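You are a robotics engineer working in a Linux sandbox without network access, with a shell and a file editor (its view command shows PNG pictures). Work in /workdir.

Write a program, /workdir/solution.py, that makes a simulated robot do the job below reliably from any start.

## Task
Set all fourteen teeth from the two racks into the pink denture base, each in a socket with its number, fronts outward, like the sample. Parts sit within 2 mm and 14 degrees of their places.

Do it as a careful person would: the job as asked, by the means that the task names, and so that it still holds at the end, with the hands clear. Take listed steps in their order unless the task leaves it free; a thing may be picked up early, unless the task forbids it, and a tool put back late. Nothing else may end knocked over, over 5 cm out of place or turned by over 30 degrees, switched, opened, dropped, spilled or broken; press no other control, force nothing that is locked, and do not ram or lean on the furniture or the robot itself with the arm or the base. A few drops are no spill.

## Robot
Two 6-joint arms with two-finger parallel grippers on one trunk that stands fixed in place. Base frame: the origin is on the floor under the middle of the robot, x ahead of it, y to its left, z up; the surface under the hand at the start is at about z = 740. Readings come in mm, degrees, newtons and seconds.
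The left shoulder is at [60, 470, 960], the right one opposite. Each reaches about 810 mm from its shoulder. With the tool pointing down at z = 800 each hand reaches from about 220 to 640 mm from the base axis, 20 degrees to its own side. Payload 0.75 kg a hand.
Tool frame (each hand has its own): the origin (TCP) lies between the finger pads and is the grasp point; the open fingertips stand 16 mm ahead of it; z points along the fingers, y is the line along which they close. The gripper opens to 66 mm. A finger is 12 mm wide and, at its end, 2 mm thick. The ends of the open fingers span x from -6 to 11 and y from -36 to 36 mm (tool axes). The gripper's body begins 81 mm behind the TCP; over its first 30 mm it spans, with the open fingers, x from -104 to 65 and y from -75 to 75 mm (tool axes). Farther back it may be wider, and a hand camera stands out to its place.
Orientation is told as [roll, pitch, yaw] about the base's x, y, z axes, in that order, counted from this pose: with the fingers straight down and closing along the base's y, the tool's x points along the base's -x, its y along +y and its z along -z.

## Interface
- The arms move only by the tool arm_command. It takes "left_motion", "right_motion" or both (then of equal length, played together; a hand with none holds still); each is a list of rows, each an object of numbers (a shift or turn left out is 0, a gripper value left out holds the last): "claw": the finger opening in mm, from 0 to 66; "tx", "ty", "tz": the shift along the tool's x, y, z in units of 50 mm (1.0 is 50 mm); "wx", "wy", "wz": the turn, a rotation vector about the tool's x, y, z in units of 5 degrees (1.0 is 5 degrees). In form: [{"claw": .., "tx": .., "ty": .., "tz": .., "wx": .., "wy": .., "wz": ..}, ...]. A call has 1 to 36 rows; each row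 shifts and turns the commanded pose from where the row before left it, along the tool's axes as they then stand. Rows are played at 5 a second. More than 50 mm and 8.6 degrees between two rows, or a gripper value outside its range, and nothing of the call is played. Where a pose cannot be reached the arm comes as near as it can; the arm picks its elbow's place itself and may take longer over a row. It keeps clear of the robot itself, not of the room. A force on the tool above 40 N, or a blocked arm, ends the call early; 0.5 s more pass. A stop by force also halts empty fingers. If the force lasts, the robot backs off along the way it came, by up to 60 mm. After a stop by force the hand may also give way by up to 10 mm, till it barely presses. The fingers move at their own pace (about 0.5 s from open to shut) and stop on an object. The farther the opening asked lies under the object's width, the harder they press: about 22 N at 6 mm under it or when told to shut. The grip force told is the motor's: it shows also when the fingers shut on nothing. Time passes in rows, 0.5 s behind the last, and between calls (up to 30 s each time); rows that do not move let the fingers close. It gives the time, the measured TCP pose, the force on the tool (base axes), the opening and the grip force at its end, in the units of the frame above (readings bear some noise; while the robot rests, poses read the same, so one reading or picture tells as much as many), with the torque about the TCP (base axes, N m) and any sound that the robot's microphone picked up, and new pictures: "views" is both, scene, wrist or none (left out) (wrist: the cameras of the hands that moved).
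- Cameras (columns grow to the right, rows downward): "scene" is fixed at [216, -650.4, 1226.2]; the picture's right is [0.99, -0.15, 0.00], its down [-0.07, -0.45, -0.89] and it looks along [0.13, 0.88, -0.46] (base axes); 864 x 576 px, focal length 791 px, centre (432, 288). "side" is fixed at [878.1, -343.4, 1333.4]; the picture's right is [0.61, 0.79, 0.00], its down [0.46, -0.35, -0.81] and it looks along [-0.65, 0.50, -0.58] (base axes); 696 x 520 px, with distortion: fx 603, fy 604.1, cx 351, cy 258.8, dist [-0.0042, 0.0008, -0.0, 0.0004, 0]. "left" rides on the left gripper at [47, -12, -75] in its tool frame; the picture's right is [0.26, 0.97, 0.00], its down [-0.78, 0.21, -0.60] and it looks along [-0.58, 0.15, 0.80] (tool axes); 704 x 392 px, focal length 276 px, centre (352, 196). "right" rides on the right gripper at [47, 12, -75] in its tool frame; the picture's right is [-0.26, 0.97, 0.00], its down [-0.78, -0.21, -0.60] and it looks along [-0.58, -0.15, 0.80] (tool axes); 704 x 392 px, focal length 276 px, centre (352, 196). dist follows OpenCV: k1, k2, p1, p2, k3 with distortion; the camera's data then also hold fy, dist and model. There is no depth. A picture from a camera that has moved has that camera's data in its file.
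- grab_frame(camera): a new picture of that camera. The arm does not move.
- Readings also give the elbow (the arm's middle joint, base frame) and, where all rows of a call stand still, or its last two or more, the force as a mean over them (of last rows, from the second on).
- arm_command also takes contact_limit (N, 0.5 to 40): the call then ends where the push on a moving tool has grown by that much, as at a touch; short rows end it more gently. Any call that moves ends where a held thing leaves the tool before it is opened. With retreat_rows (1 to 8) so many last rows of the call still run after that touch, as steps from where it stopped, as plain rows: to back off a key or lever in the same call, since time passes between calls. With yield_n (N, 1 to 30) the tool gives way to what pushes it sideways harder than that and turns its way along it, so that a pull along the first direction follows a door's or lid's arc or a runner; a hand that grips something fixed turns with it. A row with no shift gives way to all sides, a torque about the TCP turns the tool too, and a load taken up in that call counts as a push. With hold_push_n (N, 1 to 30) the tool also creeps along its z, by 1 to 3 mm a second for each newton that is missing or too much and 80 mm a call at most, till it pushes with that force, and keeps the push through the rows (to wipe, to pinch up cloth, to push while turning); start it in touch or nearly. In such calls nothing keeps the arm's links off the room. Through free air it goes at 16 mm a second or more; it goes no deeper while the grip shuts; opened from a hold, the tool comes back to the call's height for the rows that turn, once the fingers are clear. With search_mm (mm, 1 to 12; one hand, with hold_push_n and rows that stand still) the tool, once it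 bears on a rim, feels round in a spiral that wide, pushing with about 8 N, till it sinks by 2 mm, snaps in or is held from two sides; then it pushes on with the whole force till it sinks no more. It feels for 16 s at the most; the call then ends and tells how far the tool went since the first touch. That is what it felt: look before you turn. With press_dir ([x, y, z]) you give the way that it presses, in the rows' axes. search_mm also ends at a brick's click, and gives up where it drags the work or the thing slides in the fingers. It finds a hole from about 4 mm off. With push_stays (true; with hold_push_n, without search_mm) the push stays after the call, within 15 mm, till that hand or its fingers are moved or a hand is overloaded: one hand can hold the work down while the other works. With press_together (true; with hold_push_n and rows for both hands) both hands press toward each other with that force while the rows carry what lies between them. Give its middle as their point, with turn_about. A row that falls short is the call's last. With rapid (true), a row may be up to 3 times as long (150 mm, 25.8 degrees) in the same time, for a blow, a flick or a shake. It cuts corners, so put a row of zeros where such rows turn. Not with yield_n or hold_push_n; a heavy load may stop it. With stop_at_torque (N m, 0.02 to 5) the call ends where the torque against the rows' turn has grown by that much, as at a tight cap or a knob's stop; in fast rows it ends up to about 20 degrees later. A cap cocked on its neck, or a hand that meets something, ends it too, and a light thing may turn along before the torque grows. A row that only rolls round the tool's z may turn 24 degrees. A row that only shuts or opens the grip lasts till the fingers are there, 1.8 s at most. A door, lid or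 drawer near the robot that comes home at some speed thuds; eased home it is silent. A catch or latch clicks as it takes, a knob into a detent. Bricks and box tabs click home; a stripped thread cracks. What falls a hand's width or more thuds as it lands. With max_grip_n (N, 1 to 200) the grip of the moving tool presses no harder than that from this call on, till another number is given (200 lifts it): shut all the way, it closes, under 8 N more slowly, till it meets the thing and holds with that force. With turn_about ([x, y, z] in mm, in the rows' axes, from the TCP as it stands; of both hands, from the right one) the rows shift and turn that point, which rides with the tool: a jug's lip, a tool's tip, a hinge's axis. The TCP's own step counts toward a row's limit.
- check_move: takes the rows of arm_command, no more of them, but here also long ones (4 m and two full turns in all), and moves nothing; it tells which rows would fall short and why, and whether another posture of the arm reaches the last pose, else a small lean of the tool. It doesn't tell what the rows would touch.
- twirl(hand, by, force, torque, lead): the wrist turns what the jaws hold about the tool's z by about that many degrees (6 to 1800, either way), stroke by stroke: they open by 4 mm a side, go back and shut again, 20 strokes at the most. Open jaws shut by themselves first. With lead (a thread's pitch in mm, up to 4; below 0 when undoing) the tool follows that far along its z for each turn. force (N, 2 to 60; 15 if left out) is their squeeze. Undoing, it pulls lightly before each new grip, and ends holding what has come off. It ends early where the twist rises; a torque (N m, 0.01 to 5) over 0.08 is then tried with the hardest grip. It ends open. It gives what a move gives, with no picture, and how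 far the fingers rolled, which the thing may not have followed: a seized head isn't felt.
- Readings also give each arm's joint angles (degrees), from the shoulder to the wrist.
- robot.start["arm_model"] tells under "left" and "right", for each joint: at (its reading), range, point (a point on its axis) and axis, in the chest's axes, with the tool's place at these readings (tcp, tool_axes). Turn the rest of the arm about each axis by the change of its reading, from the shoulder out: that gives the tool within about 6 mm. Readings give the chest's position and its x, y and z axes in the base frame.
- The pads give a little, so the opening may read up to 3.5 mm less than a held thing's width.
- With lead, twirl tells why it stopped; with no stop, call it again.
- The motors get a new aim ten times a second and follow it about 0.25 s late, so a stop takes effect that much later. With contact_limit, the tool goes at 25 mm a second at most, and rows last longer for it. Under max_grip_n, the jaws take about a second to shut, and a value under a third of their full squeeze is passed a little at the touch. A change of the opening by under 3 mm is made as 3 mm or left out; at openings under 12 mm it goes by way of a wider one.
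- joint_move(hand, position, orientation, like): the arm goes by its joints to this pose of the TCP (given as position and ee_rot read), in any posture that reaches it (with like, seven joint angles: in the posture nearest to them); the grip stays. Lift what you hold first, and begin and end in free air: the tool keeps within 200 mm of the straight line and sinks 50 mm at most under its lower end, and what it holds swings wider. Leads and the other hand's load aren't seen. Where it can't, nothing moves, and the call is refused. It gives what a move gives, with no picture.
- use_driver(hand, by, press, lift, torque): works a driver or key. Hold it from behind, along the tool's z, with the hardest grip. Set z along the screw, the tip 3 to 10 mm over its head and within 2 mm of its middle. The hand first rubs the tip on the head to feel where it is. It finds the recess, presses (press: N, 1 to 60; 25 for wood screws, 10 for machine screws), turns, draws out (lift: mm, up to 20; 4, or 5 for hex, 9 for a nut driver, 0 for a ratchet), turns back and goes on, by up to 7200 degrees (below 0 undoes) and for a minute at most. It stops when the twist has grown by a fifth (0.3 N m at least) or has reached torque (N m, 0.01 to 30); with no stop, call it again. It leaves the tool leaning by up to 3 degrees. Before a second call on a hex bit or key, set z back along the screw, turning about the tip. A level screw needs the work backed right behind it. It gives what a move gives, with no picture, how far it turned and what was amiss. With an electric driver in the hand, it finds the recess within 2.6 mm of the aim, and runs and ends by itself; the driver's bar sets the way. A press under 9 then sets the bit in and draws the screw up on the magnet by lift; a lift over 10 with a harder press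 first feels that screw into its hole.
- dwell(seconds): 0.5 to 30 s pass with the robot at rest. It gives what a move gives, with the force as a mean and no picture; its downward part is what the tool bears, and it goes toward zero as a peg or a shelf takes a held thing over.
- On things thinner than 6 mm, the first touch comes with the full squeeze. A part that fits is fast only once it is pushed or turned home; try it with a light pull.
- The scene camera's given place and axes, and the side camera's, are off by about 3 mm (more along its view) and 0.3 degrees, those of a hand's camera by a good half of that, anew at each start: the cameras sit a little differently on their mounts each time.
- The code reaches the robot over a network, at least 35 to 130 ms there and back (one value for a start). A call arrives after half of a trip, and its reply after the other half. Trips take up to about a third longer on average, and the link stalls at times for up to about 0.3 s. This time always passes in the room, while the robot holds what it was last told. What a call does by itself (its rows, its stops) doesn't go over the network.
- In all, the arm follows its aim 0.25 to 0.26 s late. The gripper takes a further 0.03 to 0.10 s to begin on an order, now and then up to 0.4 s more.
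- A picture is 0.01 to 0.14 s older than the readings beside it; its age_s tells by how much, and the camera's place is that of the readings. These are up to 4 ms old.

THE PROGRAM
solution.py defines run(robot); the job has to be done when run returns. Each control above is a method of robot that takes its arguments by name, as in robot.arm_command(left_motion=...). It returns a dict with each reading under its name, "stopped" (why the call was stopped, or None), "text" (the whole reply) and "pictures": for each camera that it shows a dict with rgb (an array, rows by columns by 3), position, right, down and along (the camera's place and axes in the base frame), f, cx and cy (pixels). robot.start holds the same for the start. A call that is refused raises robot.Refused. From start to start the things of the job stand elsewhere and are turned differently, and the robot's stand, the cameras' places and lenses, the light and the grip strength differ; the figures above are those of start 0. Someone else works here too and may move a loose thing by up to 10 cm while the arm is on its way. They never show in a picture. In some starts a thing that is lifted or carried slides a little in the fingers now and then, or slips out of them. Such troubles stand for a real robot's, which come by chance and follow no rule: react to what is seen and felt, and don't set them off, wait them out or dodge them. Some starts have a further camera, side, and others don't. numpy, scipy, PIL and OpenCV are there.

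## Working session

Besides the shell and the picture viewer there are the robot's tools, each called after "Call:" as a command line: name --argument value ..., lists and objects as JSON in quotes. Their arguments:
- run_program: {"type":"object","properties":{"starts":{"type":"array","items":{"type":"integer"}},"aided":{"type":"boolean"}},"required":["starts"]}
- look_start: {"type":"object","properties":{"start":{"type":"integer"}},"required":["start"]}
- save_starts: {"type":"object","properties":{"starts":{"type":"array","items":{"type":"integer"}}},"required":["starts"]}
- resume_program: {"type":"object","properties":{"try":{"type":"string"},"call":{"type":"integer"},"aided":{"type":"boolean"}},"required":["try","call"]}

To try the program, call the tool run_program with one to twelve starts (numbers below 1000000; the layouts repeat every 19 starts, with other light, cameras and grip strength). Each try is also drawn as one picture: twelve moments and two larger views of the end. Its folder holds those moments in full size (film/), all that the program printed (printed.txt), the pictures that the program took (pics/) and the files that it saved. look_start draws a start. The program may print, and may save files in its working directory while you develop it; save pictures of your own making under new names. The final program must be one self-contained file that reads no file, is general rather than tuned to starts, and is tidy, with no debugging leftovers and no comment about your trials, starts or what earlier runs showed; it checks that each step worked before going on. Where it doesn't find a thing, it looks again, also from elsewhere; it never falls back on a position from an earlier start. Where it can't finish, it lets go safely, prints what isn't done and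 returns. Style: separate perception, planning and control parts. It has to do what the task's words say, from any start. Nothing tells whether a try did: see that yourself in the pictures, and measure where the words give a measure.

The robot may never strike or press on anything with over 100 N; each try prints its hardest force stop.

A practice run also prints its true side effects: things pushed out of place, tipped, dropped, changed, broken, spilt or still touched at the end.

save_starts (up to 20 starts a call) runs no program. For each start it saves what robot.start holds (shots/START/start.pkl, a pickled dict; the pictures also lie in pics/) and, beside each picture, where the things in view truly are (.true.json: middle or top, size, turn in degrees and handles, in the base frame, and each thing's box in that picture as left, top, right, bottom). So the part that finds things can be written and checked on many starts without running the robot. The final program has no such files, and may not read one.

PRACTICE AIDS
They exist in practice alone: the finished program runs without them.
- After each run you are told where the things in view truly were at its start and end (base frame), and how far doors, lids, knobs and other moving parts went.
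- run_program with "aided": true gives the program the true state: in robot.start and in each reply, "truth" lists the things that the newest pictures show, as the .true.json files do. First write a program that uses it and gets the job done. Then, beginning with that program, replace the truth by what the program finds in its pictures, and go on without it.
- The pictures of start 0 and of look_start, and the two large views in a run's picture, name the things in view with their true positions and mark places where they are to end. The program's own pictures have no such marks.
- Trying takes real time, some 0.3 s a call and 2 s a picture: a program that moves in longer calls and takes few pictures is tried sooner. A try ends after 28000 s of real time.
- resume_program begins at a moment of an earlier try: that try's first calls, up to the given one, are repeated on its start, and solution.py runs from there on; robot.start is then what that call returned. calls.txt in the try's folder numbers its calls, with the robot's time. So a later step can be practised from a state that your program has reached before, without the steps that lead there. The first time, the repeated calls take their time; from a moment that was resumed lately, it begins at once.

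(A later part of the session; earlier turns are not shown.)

```bash
cd /workdir; cat src/p_job.py
```

```text
# ======================================================================================
# Control: looking for the teeth and checking the base
# ======================================================================================

class Scout:
    """Uses the arms' cameras to keep what is known about the bench up to date."""

    def __init__(self, robot):
        self.arms = [Arm(robot, hand) for hand in ('left', 'right')]
        self.arm = self.arms[0]     # the arm at work; the other is parked
        self.bench = None
        self.decoys = []            # ivory spots that proved not to be teeth
        self.clue = None            # the place where a tooth has just gone missing
        self.searches = 0           # since a tooth was last picked up
        self.base_lost = False

    def use(self, arm):
        if arm is not self.arm:
            self.arm.park()
        self.arm = arm

    def use_nearest(self, place):
        """Take the arm nearest to a place, unless the one at work holds a tooth or is nearly as near."""
        if not self.arm.shut:
            self.use(min(self.arms, key=lambda arm: gap(arm.chain.shoulder, place) - 25 * (arm is self.arm)))

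    # ---- The loose teeth

    def close_views(self, place, least):
        """Look at a place from one side after another, yielding the ivory spot there and the views that show it."""
        sightings, known = [], 1
        for joints in islice(viewpoints(self.arm, place, Ground(self.bench), 40), 9):
            view = self.arm.look_from(joints, 40)
            sightings.append((view, ivory_spots(view)))
            if len(sightings) >= 3 + 2 * len(spots_near(sightings, place, 14)):
                return
            spot, views = locate_spot(sightings, place)
            if len(views) > known and (len(views) >= least or len(sightings) >= least + 2):
                known = len(views)
                yield spot, views

    def examine(self, place, least=3, handicap=1.15):
        """Look closely at a place; a tooth recognised there joins the loose ones and is returned with its views."""
        bench, tooth, views = self.bench, None, []
        self.use_nearest(place)
        self.decoys.append(place)
        for spot, views in self.close_views(place, least):
            match, unexplained = recognise(views, spot, bench.handicaps(handicap), bench.surroundings(spot))
            tooth = match if unexplained < 0.4 else None
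            note('examined', match.shape.kind, match.middle, 'yaw %.0f tilt %.0f' % (yaw_of(match.frame), tilt_of(match.frame)), len(views), 'u %.2f lead %.2f' % (unexplained, match.lead), 'dz %.1f' % (spot[2] - SPOT_Z), true_of(match.middle))  #DEV
            if unexplained > 0.5 or (unexplained < 0.3 and match.lead > 1.25) or len(views) >= 6:
                break
        keep('examine', views=views, place=place, tooth=tooth)  #DEV
        if not views: note('nothing at', place)  #DEV
        for view in views:
            bench.racks = trim_racks(bench.racks, view, place)
            view.forget()
        if tooth:
            self.decoys.pop()
            bench.add(tooth)
        return tooth, views

    def examine_spots(self, sightings, least):
        """Examine the promising ivory spots of some views till no tooth is missing; the teeth found, with their views."""
        bench, found = self.bench, []
        places = bench.promising_spots(sightings, least)
        while places := [place for place in places if bench.missing_kinds() and all(
                gap(place, other) > 11 for other in self.decoys + [tooth.middle for tooth in bench.loose])]:
            distances = [gap(place, self.arm.tool[:3, 3]) for place in places[:len(bench.missing_kinds())]]
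            found.append(self.examine(places.pop(int(np.argmin(distances)))))
        return [(tooth, views) for tooth, views in found if tooth]

    def review(self):
        """Where more teeth of a kind are known than there can be, look at them all again; the least sure gives way."""
        bench = self.bench
        for kind in bench.surplus_kinds():
            for tooth in bench.on_table(kind):
                bench.loose.remove(tooth)
                self.examine(tooth.middle, 5, 1.0)
        for kind in bench.surplus_kinds():
            for tooth in sorted(bench.on_table(kind), key=lambda tooth: (not tooth.lies, tooth.lead))[:1]:
                bench.loose.remove(tooth)
                self.examine(tooth.middle, 5, 1.5)

    def take_stock(self):
        """Calibrate, map the table and recognise the teeth, which then serve to calibrate more finely."""
        for arm in self.arms:
            arm.jump(arm.parked)
        evidence, sightings = look_round(self.arms)
        bench = self.bench = Bench(evidence.base, *map_table([view for view, _ in sightings]))
        bench.places = [bench.base[:3, 3], *evidence.marks[bench.bareness()[map_cells(evidence.marks)] > 8]]
        note('base', evidence.base[:3, 3], yaw_of(evidence.base), len(bench.places))  #DEV
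        found = [(tooth, views) for tooth, views in self.examine_spots(sightings, 0.1) if tilt_of(tooth.frame) < 10]
        for tooth, views in found:
            evidence.add_mark(tooth.middle, (TABLE_Z + tooth.shape.height / 2, 0.1), views,
                              [view.project(tooth.middle) + offset for view, offset in zip(views, tooth.offsets)])
        evidence.calibrate()
        bench.base = evidence.base
        for (tooth, _), mark in zip(found[::-1], evidence.marks[::-1]):
            tooth.expected = shift(*mark - tooth.middle) @ tooth.expected
        self.clue = bench.base[:3, 3]
        note('base', evidence.base[:3, 3], yaw_of(evidence.base), 'missing', bench.missing_kinds())  #DEV
        keep('bench', racks=bench.racks, things=bench.things, base=evidence.base)  #DEV

    def search(self):
        """Look for the teeth that are not accounted for: near the last clue, on the gum, all over the table,
        and, when no other tooth is left to set, on the base's plate, where they are hardest to tell."""
        bench, clue, self.clue, of_base = self.bench, self.clue, None, []
        note('search', clue, bench.missing_kinds())  #DEV
        self.decoys = self.decoys * (self.searches == 0)
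        self.searches += 1
        twist, least = (0, 100, -100)[self.searches % 3], 0.5 - 0.4 * self.searches
        if clue is not None:
            self.use_nearest(clue)
            self.examine_spots([(view, ivory_spots(view)) for view in look_over(self.arm, clue)], least)
        if bench.missing_kinds():
            of_base = list(islice(self.base_views(), 5))
            keep('ofbase', views=of_base, bases=[view.tool @ view.calibration.mount @ inverse(view.camera) for view in of_base], filled=[socket.name for socket in bench.filled])  #DEV
            self.sort_out(of_base)
        for arm in sorted(self.arms, key=lambda arm: arm is not self.arm):
            if bench.missing_kinds():
                self.use(arm)
                self.examine_spots([(view, ivory_spots(view)) for view in survey(arm, twist)], least)
        if bench.missing_kinds() and not bench.loose:
            self.recognise_on_base(of_base, find_strays(of_base, bench.filled, on_plate=True))
        self.review()

    def confirm(self, tooth):
        """Correct a loose tooth's pose by how the hand now sees it."""
        view, bench = self.arm.view(), self.bench
        match, unexplained = look_again(view, tooth, bench.surroundings(tooth.middle))
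        note('confirm', 'u %.2f' % unexplained, match.change)  #DEV
        keep('confirm', views=[view], tooth=match)  #DEV
        if unexplained > (0.6 if bench.on_base(tooth.middle) else 0.38):
            bench.loose.remove(tooth)
            raise Trouble(f'the {tooth.shape.kind} is no longer where it was')
        tooth.expected, tooth.change = match.frame, np.zeros(6)

    # ---- The base

    def sight(self, view, others=(), focus=(0, 0)):
        """The base's pose in a view that should show it."""
        base = track_base(view, self.bench.base, self.bench.filled, others, focus)
        if base is None:
            self.base_lost = True
            raise Trouble('the base is no longer where it was')
        self.bench.base = levelled(base)
        return base

    def refind_base(self):
        """Look for the base round its last place, then all over the table."""
        bench, place = self.bench, self.bench.base[:3, 3]
        self.use_nearest(place)
        for look in (partial(look_over, place=place), survey):
            base = base_among(look(self.arm), place, bench.filled)
            if base is not None:
                bench.base, self.base_lost = levelled(base), False
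                note('base again', bench.base[:3, 3], yaw_of(bench.base))  #DEV
                return
        raise Trouble('the base was not found again')

    def base_views(self):
        """Views of the base, in its own frame, from one side after another."""
        self.use_nearest(self.bench.base[:3, 3])
        for joints in viewpoints(self.arm, self.bench.base[:3, 3], Ground(self.bench), WIDE_OPEN, 125, 0.36):
            view = self.arm.look_from(joints)
            yield view.from_frame(self.sight(view))

    def in_order(self, views):
        """Whether some views, in the base's frame, show the last tooth right down, all others there, and none astray."""
        filled, last = self.bench.filled, self.bench.unchecked
        note('seats', len(views), last.name, seat_votes(views, last, filled), [(s.name, '%.2f' % crown_share(views, s, filled)) for s in filled if crown_share(views, s, filled) < 0.7])  #DEV
        return not (any(is_vacant(views, socket, filled, 1) for socket in filled) or find_strays(views, filled)
                    or (last in filled and seat_votes(views, last, filled) < 1.5))

    def inspect(self):
        """Look at the base till all on it is seen to be in order, or else sort out what is not."""
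        bench, views = self.bench, []
        for view in islice(self.base_views(), 5):
            views.append(view)
            if len(views) >= (4 if bench.complete else 2) and self.in_order(views):
                break
        else:
            self.sort_out(views)
            self.clue = bench.base[:3, 3]
        keep('inspect', views=views, bases=[view.tool @ view.calibration.mount @ inverse(view.camera) for view in views], filled=[socket.name for socket in bench.filled])  #DEV
        note('inspected', true_of(carry(bench.base @ bench.filled[-1].seat, (0, 0, 8))) if bench.filled else '')  #DEV
        bench.unchecked = None

    def sort_out(self, views):
        """Find out from some views, in the base's frame, which teeth on it are not seated and how they lie."""
        bench = self.bench
        bench.loose = [tooth for tooth in bench.loose if not bench.on_base(tooth.middle)]
        bench.filled = [socket for socket in bench.filled if not is_vacant(views, socket, bench.filled, 2)]
        strays = find_strays(views, bench.filled)
        for socket in list(bench.filled):
            doubtful = socket is bench.unchecked and seat_votes(views, socket, bench.filled) < 0
            if doubtful or any(gap(place, socket.frame[:3, 3]) < 6 for place in strays):
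                if tooth := unseated_tooth(views, socket, bench.filled):
                    note('UNSEATED', socket.name)  #DEV
                    bench.filled.remove(socket)
                    if tooth.lies:
                        self.recognise_on_base(views, [tooth.middle])
                    else:
                        bench.add(replace(tooth, expected=bench.base @ tooth.expected))
        self.recognise_on_base(views, find_strays(views, bench.filled))

    def recognise_on_base(self, views, places):
        """Note the missing teeth that some views show at any of some places, all in the base's frame."""
        bench, views = self.bench, [view.from_frame(inverse(self.bench.base)) for view in views]
        for place in carry(bench.base, np.reshape(places, (-1, 3))):
            if bench.missing_kinds() and all(length(place - tooth.middle) > 8 for tooth in bench.loose):
                tooth, unexplained = recognise(views, place, bench.handicaps(1.5), bench.surroundings(place))
                note('STRAY', tooth.shape.kind, tooth.middle, 'yaw %.0f tilt %.0f' % (yaw_of(tooth.frame), tilt_of(tooth.frame)), 'u %.2f lead %.2f' % (unexplained, tooth.lead), true_of(tooth.middle))  #DEV
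                if unexplained < 0.45:
                    bench.add(tooth)


# ======================================================================================
# Control: the job
# ======================================================================================

class Job(Scout):
    """Sets the teeth one by one, checking each step and recovering from what goes wrong."""

    MOST_STEPS = 200
    MOST_SEARCHES = 4       # since a tooth was last picked up
    MOST_TROUBLES = 8       # in a row

    def __init__(self, robot):
        super().__init__(robot)
        self.planner = None
        self.carrying = None        # the move of the tooth in the hand, with its hold as measured

    # ---- Taking a tooth

    def surround(self, tooth, hold):
        """Bring the open fingers down round a tooth: beside a lying one, till they touch what it lies on."""
        arm, goal = self.arm, carry(tooth.frame @ hold.tool, GRIP_POINT)
        above = 5 * tooth.lies * arm.slope(GRIP_POINT)
        arm.glide(shift(*above) @ tooth.frame @ hold.tool, 5)
        if tooth.lies:
            beside = arm.settle(GRIP_POINT, goal + above, 0.6, 1.5, arm.slope(GRIP_POINT))
            arm.sink(GRIP_POINT, goal[2] - 0.5, 3)
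            arm.ease()
        else:
            beside = arm.settle(GRIP_POINT, goal, 0.6, 0.7)
        note('settled', carry(arm.tool, GRIP_POINT) - goal)  #DEV
        if beside > 1.6 or abs(carry(arm.tool, GRIP_POINT) - goal)[2] > (3.6 if tooth.lies else 1.6):
            raise Trouble(f'the fingers could not be brought round the {tooth.shape.kind}')

    def close_on(self, move):
        """Shut the fingers.  Unless the tooth stands on the table it could spring out of them, so they pinch it gently
        first, and only a boxy back tooth that may go straight to its socket is then squeezed in full."""
        arm, tooth, width = self.arm, move.tooth, move.hold.width
        steady = not (tooth.lies or self.bench.on_base(tooth.middle))
        if not steady:
            arm.set_fingers(width - PINCH, shut=True)
            note('pinched', arm.opening, '%.1f' % arm.claw, arm.reply[f'{arm.hand}_grasp_force'])  #DEV
        if steady or (tooth.shape.period == 180 and move.patience and arm.holding and arm.opening < width + 1.5):
            arm.set_fingers(0, shut=True)

    def take(self, move):
        """Pick a loose tooth up."""
        arm, tooth, hold = move.arm, move.tooth, move.hold
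        note('-----', tooth.shape.kind, tooth.middle, 'for', move.socket.name, arm.hand, 'lean %.0f skew %.0f' % (hold.lean, hold.skew), 'rolling' * bool(hold.rolling), 'w %.1f' % hold.width)  #DEV
        self.use(arm)
        if arm.rows > 250:
            arm.park()
        self.bench.failures.append(tooth.frame @ hold.tool)
        arm.travel(arm.calibration.solve(shift(0, 0, 45) @ tooth.frame @ hold.tool), opening=hold.approach)
        arm.glide(shift(0, 0, 16) @ tooth.frame @ hold.tool, 12, look=True)
        self.confirm(tooth)
        self.surround(tooth, hold)
        self.confirm(tooth)
        tool = inverse(tooth.frame) @ arm.tool
        self.bench.loose.remove(tooth)
        self.close_on(move)
        hold = gripped(tooth.shape, tool, arm.opening)
        note('gripped', arm.opening, '%.1f %.1f' % (hold.width - PAD_GIVE, move.hold.width - PAD_GIVE))  #DEV
        if not arm.holding or abs(arm.opening + PAD_GIVE - hold.width) > 2.2:
            raise Trouble(f'the fingers did not close properly on the {tooth.shape.kind}')
        self.carrying = replace(move, hold=hold)
        self.bench.failures.pop()
        self.searches = 0
        arm.rise(30, look=True)
        self.measure(arm.view(), 4 if tooth.lies else 1.5)

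    def pull(self, move):
        """Rake a lying tooth out of a corner with the shut fingers; it then has to be looked for again."""
        arm, tooth, hold = move.arm, move.tooth, move.hold
        note('----- PULL', tooth.shape.kind, tooth.middle, 'by', move.way, arm.hand, 'tilt %.0f' % tilt_of(tooth.frame @ hold.tool @ FINGERS_DOWN))  #DEV
        self.use(arm)
        self.bench.failures.append(tooth.frame @ hold.tool)
        arm.travel(arm.calibration.solve(shift(0, 0, 45) @ tooth.frame @ hold.tool), opening=26)
        arm.glide(shift(0, 0, 30) @ tooth.frame @ hold.tool, 12, look=True)
        self.confirm(tooth)
        arm.set_fingers(0)
        self.surround(tooth, hold)
        self.bench.loose.remove(tooth)
        arm.glide(shift(*(1 + 2 / RAKE_LENGTH) * move.way) @ arm.tool, 3)
        note('pulled', carry(arm.tool, FINGERTIP), arm.force)  #DEV
        arm.glide(shift(*6 * UP - 3 * unit(move.way)) @ arm.tool, 4)
        arm.rise(34)
        self.clue = tooth.middle + move.way

    def measure(self, view, doubt=1.5):
        """Update the hold of the tooth in the hand, whose tilt is in doubt by some degrees."""
        hold = self.carrying.hold
        if not self.arm.holding:
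            raise Trouble(f'the {hold.shape.kind} has left the fingers')
        match, unexplained = find_in_hand(view, hold.shape, inverse(hold.tool), doubt)
        note('in hand', 'u %.2f' % unexplained, match.change, 'tip', match.frame[:3, 3] - match.expected[:3, 3], 'w', view.opening, 'tilt %.0f' % tilt_of(view.tool @ match.frame), true_of(carry(view.tool @ match.frame, (0, 0, hold.shape.height / 2)), True))  #DEV
        keep('hand', views=[view], tooth=match)  #DEV
        if unexplained < 0.4:
            self.carrying.hold = Hold(hold.shape, inverse(match.frame), view.opening + PAD_GIVE)

    # ---- Putting it down

    def lay_down(self, frame):
        """Lower the tooth in the hand till it touches the table, and let go; where it then is."""
        arm, hold = self.arm, self.carrying.hold
        note('put down', frame[:3, 3], 'yaw %.0f tilt %.0f' % (yaw_of(frame), tilt_of(frame)))  #DEV
        surface = carry(frame, hold.shape.surface)
        foot = carry(inverse(frame @ hold.tool), surface[surface[:, 2].argmin()])
        arm.travel(arm.calibration.solve(shift(0, 0, 45) @ frame @ hold.tool))
        arm.glide(shift(0, 0, 5) @ frame @ hold.tool, 12)
        arm.sink(foot, surface[:, 2].min() - 0.5, press=1, further=2.5)
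        arm.ease()
        place = carry(arm.tool @ inverse(hold.tool), (0, 0, 10))
        note('down', carry(arm.tool, foot), 'tilt %.1f' % tilt_of(arm.tool @ inverse(hold.tool)))  #DEV
        self.carrying = None
        arm.release(10)
        arm.rise(40)
        return place

    def put_down(self, frame):
        """Put the tooth in the hand on the table, and see how it has come to rest."""
        place = self.lay_down(frame)
        tooth, _ = self.examine(place)
        self.clue = None if tooth else place

    # ---- Setting it in

    def line_up(self, mouth):
        """Measure tooth and base, and bring the one over a mouth of the other; the base's pose, or None."""
        arm, bench, socket = self.arm, self.bench, self.carrying.socket
        joints = base_lookout(arm, arm.calibration.solve(bench.base @ mouth @ self.carrying.hold.tool)[5], bench)
        if joints is None:
            return None
        view = arm.look_from(joints)
        self.measure(view, 5 if self.carrying.misses else 1.5)
        base, hold = self.sight(view), self.carrying.hold
        note('free', '%.2f' % crown_share([view.from_frame(base)], socket, bench.filled))  #DEV
        if crown_share([view.from_frame(base)], socket, bench.filled) > 0.6:
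            bench.unchecked = socket
            return None
        if strain([arm], shift(0, 0, 15) @ base @ mouth @ hold.tool)[0] == np.inf:
            return None
        arm.travel(arm.calibration.solve(shift(0, 0, 24) @ base @ mouth @ hold.tool))
        arm.glide(shift(0, 0, 14) @ base @ mouth @ hold.tool, look=True)
        view = arm.view()
        base = self.sight(view, [(hold.shape, inverse(base) @ arm.tool @ inverse(hold.tool))], socket.frame[:3, 3])
        keep('hover', views=[view], base=base, held=inverse(hold.tool), socket=socket.name)  #DEV
        return base

    def enter(self, base, mouth):
        """Lower the tooth in the hand into a mouth; whether it went in."""
        arm, move = self.arm, self.carrying
        tip, centre = inverse(move.hold.tool)[:3, 3], (base @ mouth)[:3, 3]
        depth = np.clip(room_to_sink(move.hold, mouth, self.bench.filled).min(), 3.5, 6)
        shut, parted = room_to_sink(move.hold, mouth, self.bench.filled)  #DEV
        aim = centre + next_aim(move.misses, centre - (arm.tool @ arm.calibration.mount)[:3, 3])
        arm.settle(tip, aim + 14 * UP, 0.9, 3)
        above = aim + 4.5 * arm.slope(tip) - 0.4 * (arm.slope(tip) - UP)
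        arm.glide(shift(*above - centre) @ base @ mouth @ move.hold.tool, 4)
        arm.settle(tip, above, 0.35, 2.3, arm.slope(tip))
        start = carry(arm.tool, tip)
        arm.sink(tip, aim[2] - depth)
        height = carry(arm.tool, tip)[2]
        note('sunk', start - centre, '->', carry(arm.tool, tip) - centre, 'room %.1f %.1f' % (shut, parted), arm.opening, 'aim', aim - centre)  #DEV
        if aim[2] - height < min(depth - 1.2, 3.4):
            move.misses.append(start + (height + GIVE_WAY - start[2]) * arm.slope(tip) - GIVE_WAY * UP - centre)
            arm.rise(25)
            return False
        note('letting go', carry(arm.tool, tip) - centre)  #DEV
        keep('deep', views=[arm.view()], base=base, held=inverse(move.hold.tool), socket=move.socket.name)  #DEV
        return True

    def let_go(self, base, mouth):
        """Leave the tooth in the hand in its socket.  A hand that still pressed would drop as it opens."""
        arm, move = self.arm, self.carrying
        arm.ease()
        depth = (base @ mouth)[2, 3] - (arm.tool @ inverse(move.hold.tool))[2, 3]
        by = parting(move.hold, mouth, self.bench.filled, depth)
        self.carrying = None
        self.bench.filled.append(move.socket)
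        arm.release(by)
        note('released', 'depth %.1f -> %.1f' % (depth, (base @ mouth)[2, 3] - (arm.tool @ inverse(move.hold.tool))[2, 3]), 'by', by, 'w %.1f of %.1f' % (arm.opening, arm.claw))  #DEV
        arm.rise(26, 7)

    def set_in(self, mouth):
        """Try to set the tooth in the hand into a mouth of its socket."""
        move = self.carrying
        move.patience -= 1
        base = self.line_up(mouth)
        if base is not None:
            self.bench.unchecked = move.socket
            if self.enter(base, mouth):
                self.let_go(base, mouth)

    def deliver(self):
        """Bring the tooth in the hand to its socket, or else to a place where it can be taken better."""
        mouth, rest = self.planner.destination(self.carrying)
        if mouth is None:
            self.put_down(rest)
        else:
            self.set_in(mouth)

    # ---- The whole

    def withdraw(self):
        """Bring the arms back into free air.  Fingers that are not known to carry a tooth open first."""
        arm = self.arm
        self.clue = carry(arm.tool, FINGERTIP)
        if not arm.holding:
            self.carrying = None
        with suppress(Trouble, arm.robot.Refused):
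            arm.ease()
            if arm.shut and not self.carrying:
                arm.release(8)
        for arm in self.arms:
            with suppress(Trouble, arm.robot.Refused):
                if carry(arm.tool, FINGERTIP)[2] < TRAVEL_Z + 20:
                    arm.rise(40)
            with suppress(Trouble, arm.robot.Refused):
                arm.park()

    def step(self):
        """Do the next thing; False when there is nothing more to do."""
        bench = self.bench
        if self.planner is None:
            self.take_stock()
            self.planner = Planner(self.arms, self.bench)
            self.review()
        elif self.base_lost:
            self.refind_base()
        elif self.carrying:
            self.deliver()
        elif bench.unchecked:
            self.inspect()
        elif bench.complete:
            return False
        elif self.clue is not None and bench.missing_kinds():
            self.search()
        elif bench.loose and (move := self.planner.next_move()):
            self.clue = None
            (self.take if move.way is None else self.pull)(move)
        elif self.searches < self.MOST_SEARCHES:
            bench.loose = []
            self.search()
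        else:
            return False
        return True

    def work(self):
        troubles = 0
        for _ in range(self.MOST_STEPS):
            try:
                if troubles >= self.MOST_TROUBLES or not self.step():
                    break
                troubles = 0
            except (Trouble, self.arm.robot.Refused) as trouble:
                note('TROUBLE', trouble)  #DEV
                print(f'Recovering: {trouble}.')
                troubles += 1
                self.withdraw()

    def finish(self):
        """Leave the hands empty and clear, and tell what is not done."""
        if self.carrying:
            with suppress(Trouble, self.arm.robot.Refused):
                self.lay_down(self.carrying.tooth.frame)
        self.withdraw()
        done = [socket for socket in self.bench.filled if socket is not self.bench.unchecked] if self.bench else []
        rest = ', '.join(socket.name for socket in SOCKETS if socket not in done)
        print(f'Not done: no tooth is seen to be set in socket {rest}.' if rest else 'All fourteen teeth are set.')


def run(robot):
    job = Job(robot)
    job.work()
    job.finish()
```

```bash
cd /workdir; cat src/m_arm.py src/a_head.py
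```

```text
# ======================================================================================
# Control: one arm
# ======================================================================================

TRAVEL_Z = RIM_Z + 34       # the gripper crosses the table no lower than this
SHOULDER = np.eye(6)[1]     # picks out the joint that raises the arm


class Trouble(Exception):
    """A step did not work."""


class Arm:
    """Moves one arm to true poses in spite of the sag and friction of its joints.

    Friction holds a joint still until its aim is a dead band away.  So a joint that is to
    move is aimed that much beyond its goal, and every move ends with all aims set back to
    the middles of their bands, where nothing creeps.
    """

    SAG = np.array([0, 0.0030, 0.0015, 0, 0, 0])        # degrees for each millimetre of lever
    BAND = np.array([0.15, 1.33, 0.38, 0.14, 0.20, 0.16])
    BIAS = np.array([0, -0.1, -0.05, 0, 0.03, 0])
    LEEWAY = np.array([0.06, 0.22, 0.15, 0.1, 0.12, 0.1])       # by how much bands and biases may be relearnt

    def __init__(self, robot, hand):
        self.robot, self.hand = robot, hand
        self.chain = Chain(robot.start['arm_model'][hand], np.array(robot.start['chest position']))
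        self.parked = np.array([np.copysign(10, -self.chain.shoulder[1]), 0, 108, 0, 72, 0])
        self.band, self.bias = self.BAND, self.BIAS
        self.claw = WIDE_OPEN       # the opening last asked for
        self.shut = False           # whether that was meant to grip something
        self.read(robot.start)
        self.aim = self.measured
        self.rows = 0               # since the aim was last known exactly; it drifts a little with each
        self.calibration = Calibration(self.chain, inverse(self.measured) @ camera_pose(robot.start['pictures'][hand]))

    @property
    def tool(self):
        return self.calibration.tool(self.joints)

    @property
    def holding(self):
        pinching = self.claw > 0 and self.reply[f'{self.hand}_grasp_force'] > 4
        return self.shut and (pinching or self.opening > self.claw + EMPTY)

    def read(self, reply):
        rotation = Rotation.from_euler('xyz', reply[f'{self.hand}_ee_rot'], degrees=True).as_matrix()
        self.measured = pose(rotation, reply[f'{self.hand}_position']) @ FINGERS_DOWN
        self.joints = self.chain.solve(self.measured)
        self.opening, self.force = reply[f'{self.hand}_width'], reply[f'{self.hand}_force']
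        self.reply = reply

    def view(self):
        """The view of the hand's camera from where it stands."""
        picture = (self.reply.get('pictures') or {}).get(self.hand)
        if picture is None:
            picture = self.robot.grab_frame(camera=self.hand)['pictures'][self.hand]
        return View(picture, self.calibration, self.joints, self.opening)

    def jump(self, joints):
        """Go by the robot's own joint move, which also makes its aim known exactly."""
        aim = self.chain.tool(joints)
        angles = Rotation.from_matrix((aim @ inverse(FINGERS_DOWN))[:3, :3]).as_euler('xyz', degrees=True)
        self.read(self.robot.joint_move(hand=self.hand, position=aim[:3, 3].tolist(), orientation=angles.tolist()))
        self.aim, self.rows = aim, 0

    def play(self, aims, opening=None, shut=False, look=False, **options):
        """Send a row for each set of joint aims; an opening goes with the first."""
        most_mm, most_degrees = (140, 24) if options.get('rapid') else (48, 8.2)
        rows = []
        for aim in self.chain.tool(np.array(aims)):
            step = step_of(inverse(self.aim) @ aim)
            count = int(max(length(step[:3]) / most_mm, length(step[3:]) / most_degrees)) + 1
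            for index in range(count):
                travel = step[:3] @ motion(step * index / count)[:3, :3]
                values = np.r_[travel / 50, step[3:] / 5] / count
                rows.append(dict(zip(('tx', 'ty', 'tz', 'wx', 'wy', 'wz'), values.tolist())))
            self.aim = aim
        self.rows += len(rows)
        if opening is not None:
            rows[0]['claw'] = self.claw = min(float(opening), WIDE_OPEN)
            self.shut = shut
        while rows:
            part, rows = rows[:36], rows[36:]
            views = 'wrist' if look and not rows else 'none'
            self.read(self.robot.arm_command(**{f'{self.hand}_motion': part}, views=views, **options))
            if self.reply['stopped']:
                self.aim = self.measured
                raise Trouble(f"the {self.hand} arm stopped: {self.reply['stopped']}")

    def resting_aim(self, joints):
        return joints - self.SAG * self.chain.levers(joints) - self.bias

    def learn(self, goal, way):
        """Correct the bands and biases by how the joints, going some way, have missed a goal."""
        miss = np.clip(self.joints - goal, -0.4, 0.4)
        self.bias = self.BIAS + np.clip(self.bias - self.BIAS + np.where(way, 0.12, 0.3) * miss, -self.LEEWAY, self.LEEWAY)
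        self.band = self.BAND + np.clip(self.band - self.BAND - 0.08 * way * miss, -self.LEEWAY, self.LEEWAY)

    def follow(self, path, **options):
        """Pass through a list of joint angles and come to rest at the last."""
        aims, previous, way = [], self.joints, np.zeros(6)
        for joints in path:
            way = np.where(np.abs(joints - previous) > 0.02, np.sign(joints - previous), way)
            aims.append(self.resting_aim(joints) + way * self.band)
            previous = joints
        self.play(aims + [aims[-1], self.resting_aim(path[-1])], **options)
        if not options.get('rapid'):
            self.learn(path[-1], way)

    def travel(self, goal, **options):
        """Swing to some joint angles, over all that is on the table."""
        distance = length(self.chain.tool(goal)[:3, 3] - self.measured[:3, 3])
        count = int(max(distance / 45, np.abs(goal - self.joints).max() / 16)) + 3
        share = (1 - np.cos(np.linspace(0, np.pi, count + 1)[1:, None])) / 2
        path = self.joints + share * (goal - self.joints)
        outline = np.vstack([finger_points(max(self.opening, options.get('opening', 0))), BODY_POINTS])
        for joints in path[:-1]:
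            heights = carry(self.calibration.tool(joints), outline)[:, 2]
            joints[1] += max(TRAVEL_Z - heights.min(), 0) / self.chain.jacobian(joints, outline[heights.argmin()])[1, 2]
        self.follow(path, rapid=True, **options)

    def look_from(self, joints, opening=WIDE_OPEN):
        """The view from some joint angles; the fingers open unless they hold a tooth."""
        self.travel(joints, look=True, **({} if self.shut else {'opening': opening}))
        return self.view()

    def park(self):
        """Fold away on the arm's own side."""
        if np.abs(self.joints - self.parked).max() > 8:
            self.travel(self.parked)
            self.jump(self.parked)

    def glide(self, goal, pace=10.0, **options):
        """Take the tool straight to a true pose, pace millimetres to the row."""
        start = self.tool
        step = step_of(inverse(start) @ goal)
        count = int(max(length(step[:3]) / pace, length(step[3:]) / 6)) + 1
        path = self.calibration.solve(start @ np.array([motion(step * index / count) for index in range(1, count + 1)]))
        self.follow(np.clip(path, *Chain.UTMOST), **options)

    def rise(self, height, pace=10.0, **options):
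        self.glide(shift(0, 0, height) @ self.tool, pace, **options)

    def nudge(self, change):
        """Turn some joints a little while friction holds the others."""
        goal, way = np.clip(self.joints + change, *Chain.UTMOST), np.sign(change)
        rest = self.resting_aim(goal)
        self.play([rest + way * self.band] * 2 + [rest])
        self.learn(goal, way)

    def slope(self, point):
        """The way a point of the tool goes for each millimetre that the shoulder alone lifts it."""
        swing = self.chain.jacobian(self.joints, point)[1]
        return swing / swing[2]

    def sink(self, point, level, press=5.0, further=0.0):
        """Lower a point of the tool to a level by the shoulder alone, which keeps it on a known line.

        It stops short where it bears on something, with its aim at most press millimetres further down.
        Meeting nothing, it feels its way further down by small steps.
        """
        rate = -self.chain.jacobian(self.joints, point)[1, 2]
        aim, asked = self.resting_aim(self.joints) + SHOULDER * self.band, carry(self.tool, point)[2]
        for most in (6, 3, 3, 3, 3, 3, 3):
            height, force = carry(self.tool, point)[2], self.force[2]
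            note('  sink', '%.1f %.1f F%.1f' % (height - level, asked - level, self.force[2]))  #DEV
            if height < level - further + 0.7 or force > 7.5 or height - asked > (press if force > 5.2 else press + 3):
                break
            step = np.clip(height - level, 1.2, most)
            aim, asked = aim + SHOULDER * step / rate, asked - step
            self.play([aim] * 2)

    def settle(self, point, target, level, height, along=UP, tries=12):
        """Bring a point of the tool within height of a target, and within level of a line through it.

        Returns by how much it is left off that line.
        """
        start = self.joints
        for remaining in range(tries, -1, -1):
            error = target - carry(self.tool, point)
            beside = (error - along * error[2])[:2]
            if not remaining or np.abs(self.joints - start).max() > 4 or (length(beside) <= level and abs(error[2]) <= height):
                return length(beside)
            swings = self.chain.jacobian(self.joints, point)
            flat = (swings - along * swings[:, 2:])[:, :2]
            second = max((4, 3, 2), key=lambda joint: abs(np.linalg.det(unit(flat[[0, joint]]))) + (0.25 * joint - 1))
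            if abs(error[2]) > 0.8 * height:
                used, angles = [0, 1, second], np.linalg.solve(swings[[0, 1, second]].T, error)
            else:
                used, angles = [0, second], np.linalg.solve(flat[[0, second]].T, beside)
            change = np.zeros(6)
            change[used] = np.clip(angles * (np.abs(angles) * length(swings[used]) > 0.6 * level), -3, 3)
            self.nudge(change)

    def ease(self):
        """Stop pressing down on anything, without lifting the tool or stirring the other joints."""
        aim = self.chain.solve(self.aim)
        aim[1] = (self.resting_aim(self.joints) - 0.4 * self.band)[1]
        self.play([aim] * 2)

    def set_fingers(self, opening, shut=False):
        """Move the fingers alone; shut tells that they are to grip something."""
        self.play([self.chain.solve(self.aim)] * 2, opening, shut)

    def release(self, by):
        self.set_fingers(self.opening + by)


"""Set fourteen teeth into the numbered sockets of the pink denture base.

Each arm first calibrates its joints and hand camera against its own fingers, the base and
the teeth.  Every tooth is then recognised by fitting shape models to close views, taken by
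the crown, measured again in the fingers, lowered into its socket and checked there.

Units are millimetres and degrees.  A pose is a 4 x 4 matrix; most helpers also take stacks of them.
"""
from collections import Counter
from contextlib import suppress
from copy import copy
from dataclasses import dataclass, field, replace
from functools import cached_property, partial
from itertools import islice

import cv2
import numpy as np
from scipy import ndimage
from scipy.optimize import least_squares, linear_sum_assignment
from scipy.spatial.transform import Rotation

# ======================================================================================
# Geometry
# ======================================================================================

UP = np.array([0.0, 0.0, 1.0])


def pose(rotation=np.eye(3), position=(0, 0, 0)):
    count = np.broadcast_shapes(np.shape(rotation)[:-2], np.shape(position)[:-1])
    result = np.zeros(count + (4, 4))
    result[..., :3, :3], result[..., :3, 3], result[..., 3, 3] = rotation, position, 1
    return result


def shift(x, y, z):
    return pose(position=(x, y, z))


def turn(axis, degrees):
    """The pose of a turn about 'x', 'y' or 'z'."""
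    angle = np.radians(degrees)
    a, b = {'x': (1, 2), 'y': (2, 0), 'z': (0, 1)}[axis]
    result = np.tile(np.eye(4), np.shape(angle) + (1, 1))
    result[..., a, a] = result[..., b, b] = np.cos(angle)
    result[..., b, a] = np.sin(angle)
    result[..., a, b] = -np.sin(angle)
    return result


def motion(step):
    """The pose of a shift step[:3] with the rotation vector step[3:]."""
    return pose(cv2.Rodrigues(np.radians(np.asarray(step[3:], float)))[0], step[:3])


def step_of(change):
    """The inverse of motion()."""
    return np.r_[change[:3, 3], Rotation.from_matrix(change[:3, :3]).as_rotvec(degrees=True)]


def inverse(frame):
    return pose(frame[..., :3, :3].swapaxes(-1, -2), -(frame[..., None, :3, 3] @ frame[..., :3, :3])[..., 0, :])


def carry(frame, points):
    """Points given in a frame, seen from outside it."""
    origin = frame[..., :3, 3] if np.ndim(points) == 1 else frame[..., None, :3, 3]
    return np.asarray(points) @ frame[..., :3, :3].swapaxes(-1, -2) + origin


def standing(x, y, z, yaw):
    return shift(x, y, z) @ turn('z', yaw)


def heading(vector):
    return np.degrees(np.arctan2(vector[..., 1], vector[..., 0]))


def yaw_of(frame):
    return heading(frame[..., :2, 0] + frame[..., 1::-1, 1] * [1, -1])


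def tilt_of(frame):
    return np.degrees(np.arccos(np.clip(frame[..., 2, 2], -1, 1)))


def wrap(degrees):
    return (degrees + 180) % 360 - 180


def length(vectors):
    return np.linalg.norm(vectors, axis=-1)


def unit(vectors):
    return vectors / np.maximum(length(vectors), 1e-9)[..., None]


def gap(a, b):
    """The level distance between two points."""
    return length(np.asarray(a)[..., :2] - np.asarray(b)[..., :2])


FINGERS_DOWN = turn('y', 180)


class Chain:
    """One arm's links.  Joints: azimuth, shoulder, elbow, forearm roll, wrist pitch, spin."""

    AXES = 'zyyzyz'
    PLANNED = np.array([[-120, -70, 20, -100, 16, -169], [120, 78, 150, 100, 120, 169]])
    UTMOST = np.array([[-124, -74, 10, -104, 8, -173], [124, 79.5, 154, 104, 124, 173]])    # just inside the stops

    def __init__(self, model, chest):
        points = np.array(model['point'])
        shoulder, elbow, wrist = points[1], points[3], points[5]
        self.shoulder = shoulder + chest
        self.upper, self.fore = length(elbow - shoulder), length(wrist - elbow)
        self.hand = length(np.array(model['tcp']) - wrist)

    def frames(self, joints):
        """The frames behind the six joints, then the tool's; joints may be an array of rows."""
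        frame, frames = shift(*self.shoulder), []
        for index, link in enumerate((0, self.upper, self.fore, 0, 0, self.hand)):
            frames.append(frame @ turn(self.AXES[index], joints[..., index]))
            frame = frames[-1] @ shift(0, 0, link)
        return frames + [frame]

    def tool(self, joints):
        return self.frames(joints)[-1]

    def jacobian(self, joints, point):
        """How far a point of the tool moves for each degree of each joint: (..., joint, xyz)."""
        *frames, tool = self.frames(joints)
        place = tool[..., :3, :3] @ point + tool[..., :3, 3]
        swings = [np.cross(frame[..., :3, 'xyz'.index(axis)], place - frame[..., :3, 3])
                  for frame, axis in zip(frames, self.AXES)]
        return np.radians(np.stack(swings, axis=-2))

    def levers(self, joints):
        """The lever of the gripper's weight about each joint."""
        return -np.degrees(self.jacobian(joints, np.array([0.0, 0.0, -100.0]))[..., 2])

    def solve(self, tool):
        """The joints for a tool pose; beyond reach, those of the stretched arm."""
        wrist = tool[..., :3, 3] - self.hand * tool[..., :3, 2] - self.shoulder
        cosine = (length(wrist) ** 2 - self.upper ** 2 - self.fore ** 2) / (2 * self.upper * self.fore)
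        elbow = np.arccos(np.clip(cosine, -1, 1))
        shoulder = (np.arctan2(length(wrist[..., :2]), wrist[..., 2])
                    - np.arctan2(self.fore * np.sin(elbow), self.upper + self.fore * np.cos(elbow)))
        azimuth, shoulder, elbow = heading(wrist), np.degrees(shoulder), np.degrees(elbow)
        rest = turn('y', -shoulder - elbow) @ turn('z', -azimuth) @ tool
        return np.stack([azimuth, shoulder, elbow, heading(rest[..., :, 2]), tilt_of(rest),
                         heading(rest[..., 2, :2] * [-1, 1])], -1)

    def allows(self, joints):
        return np.all((joints > self.PLANNED[0]) & (joints < self.PLANNED[1]), axis=-1)
```

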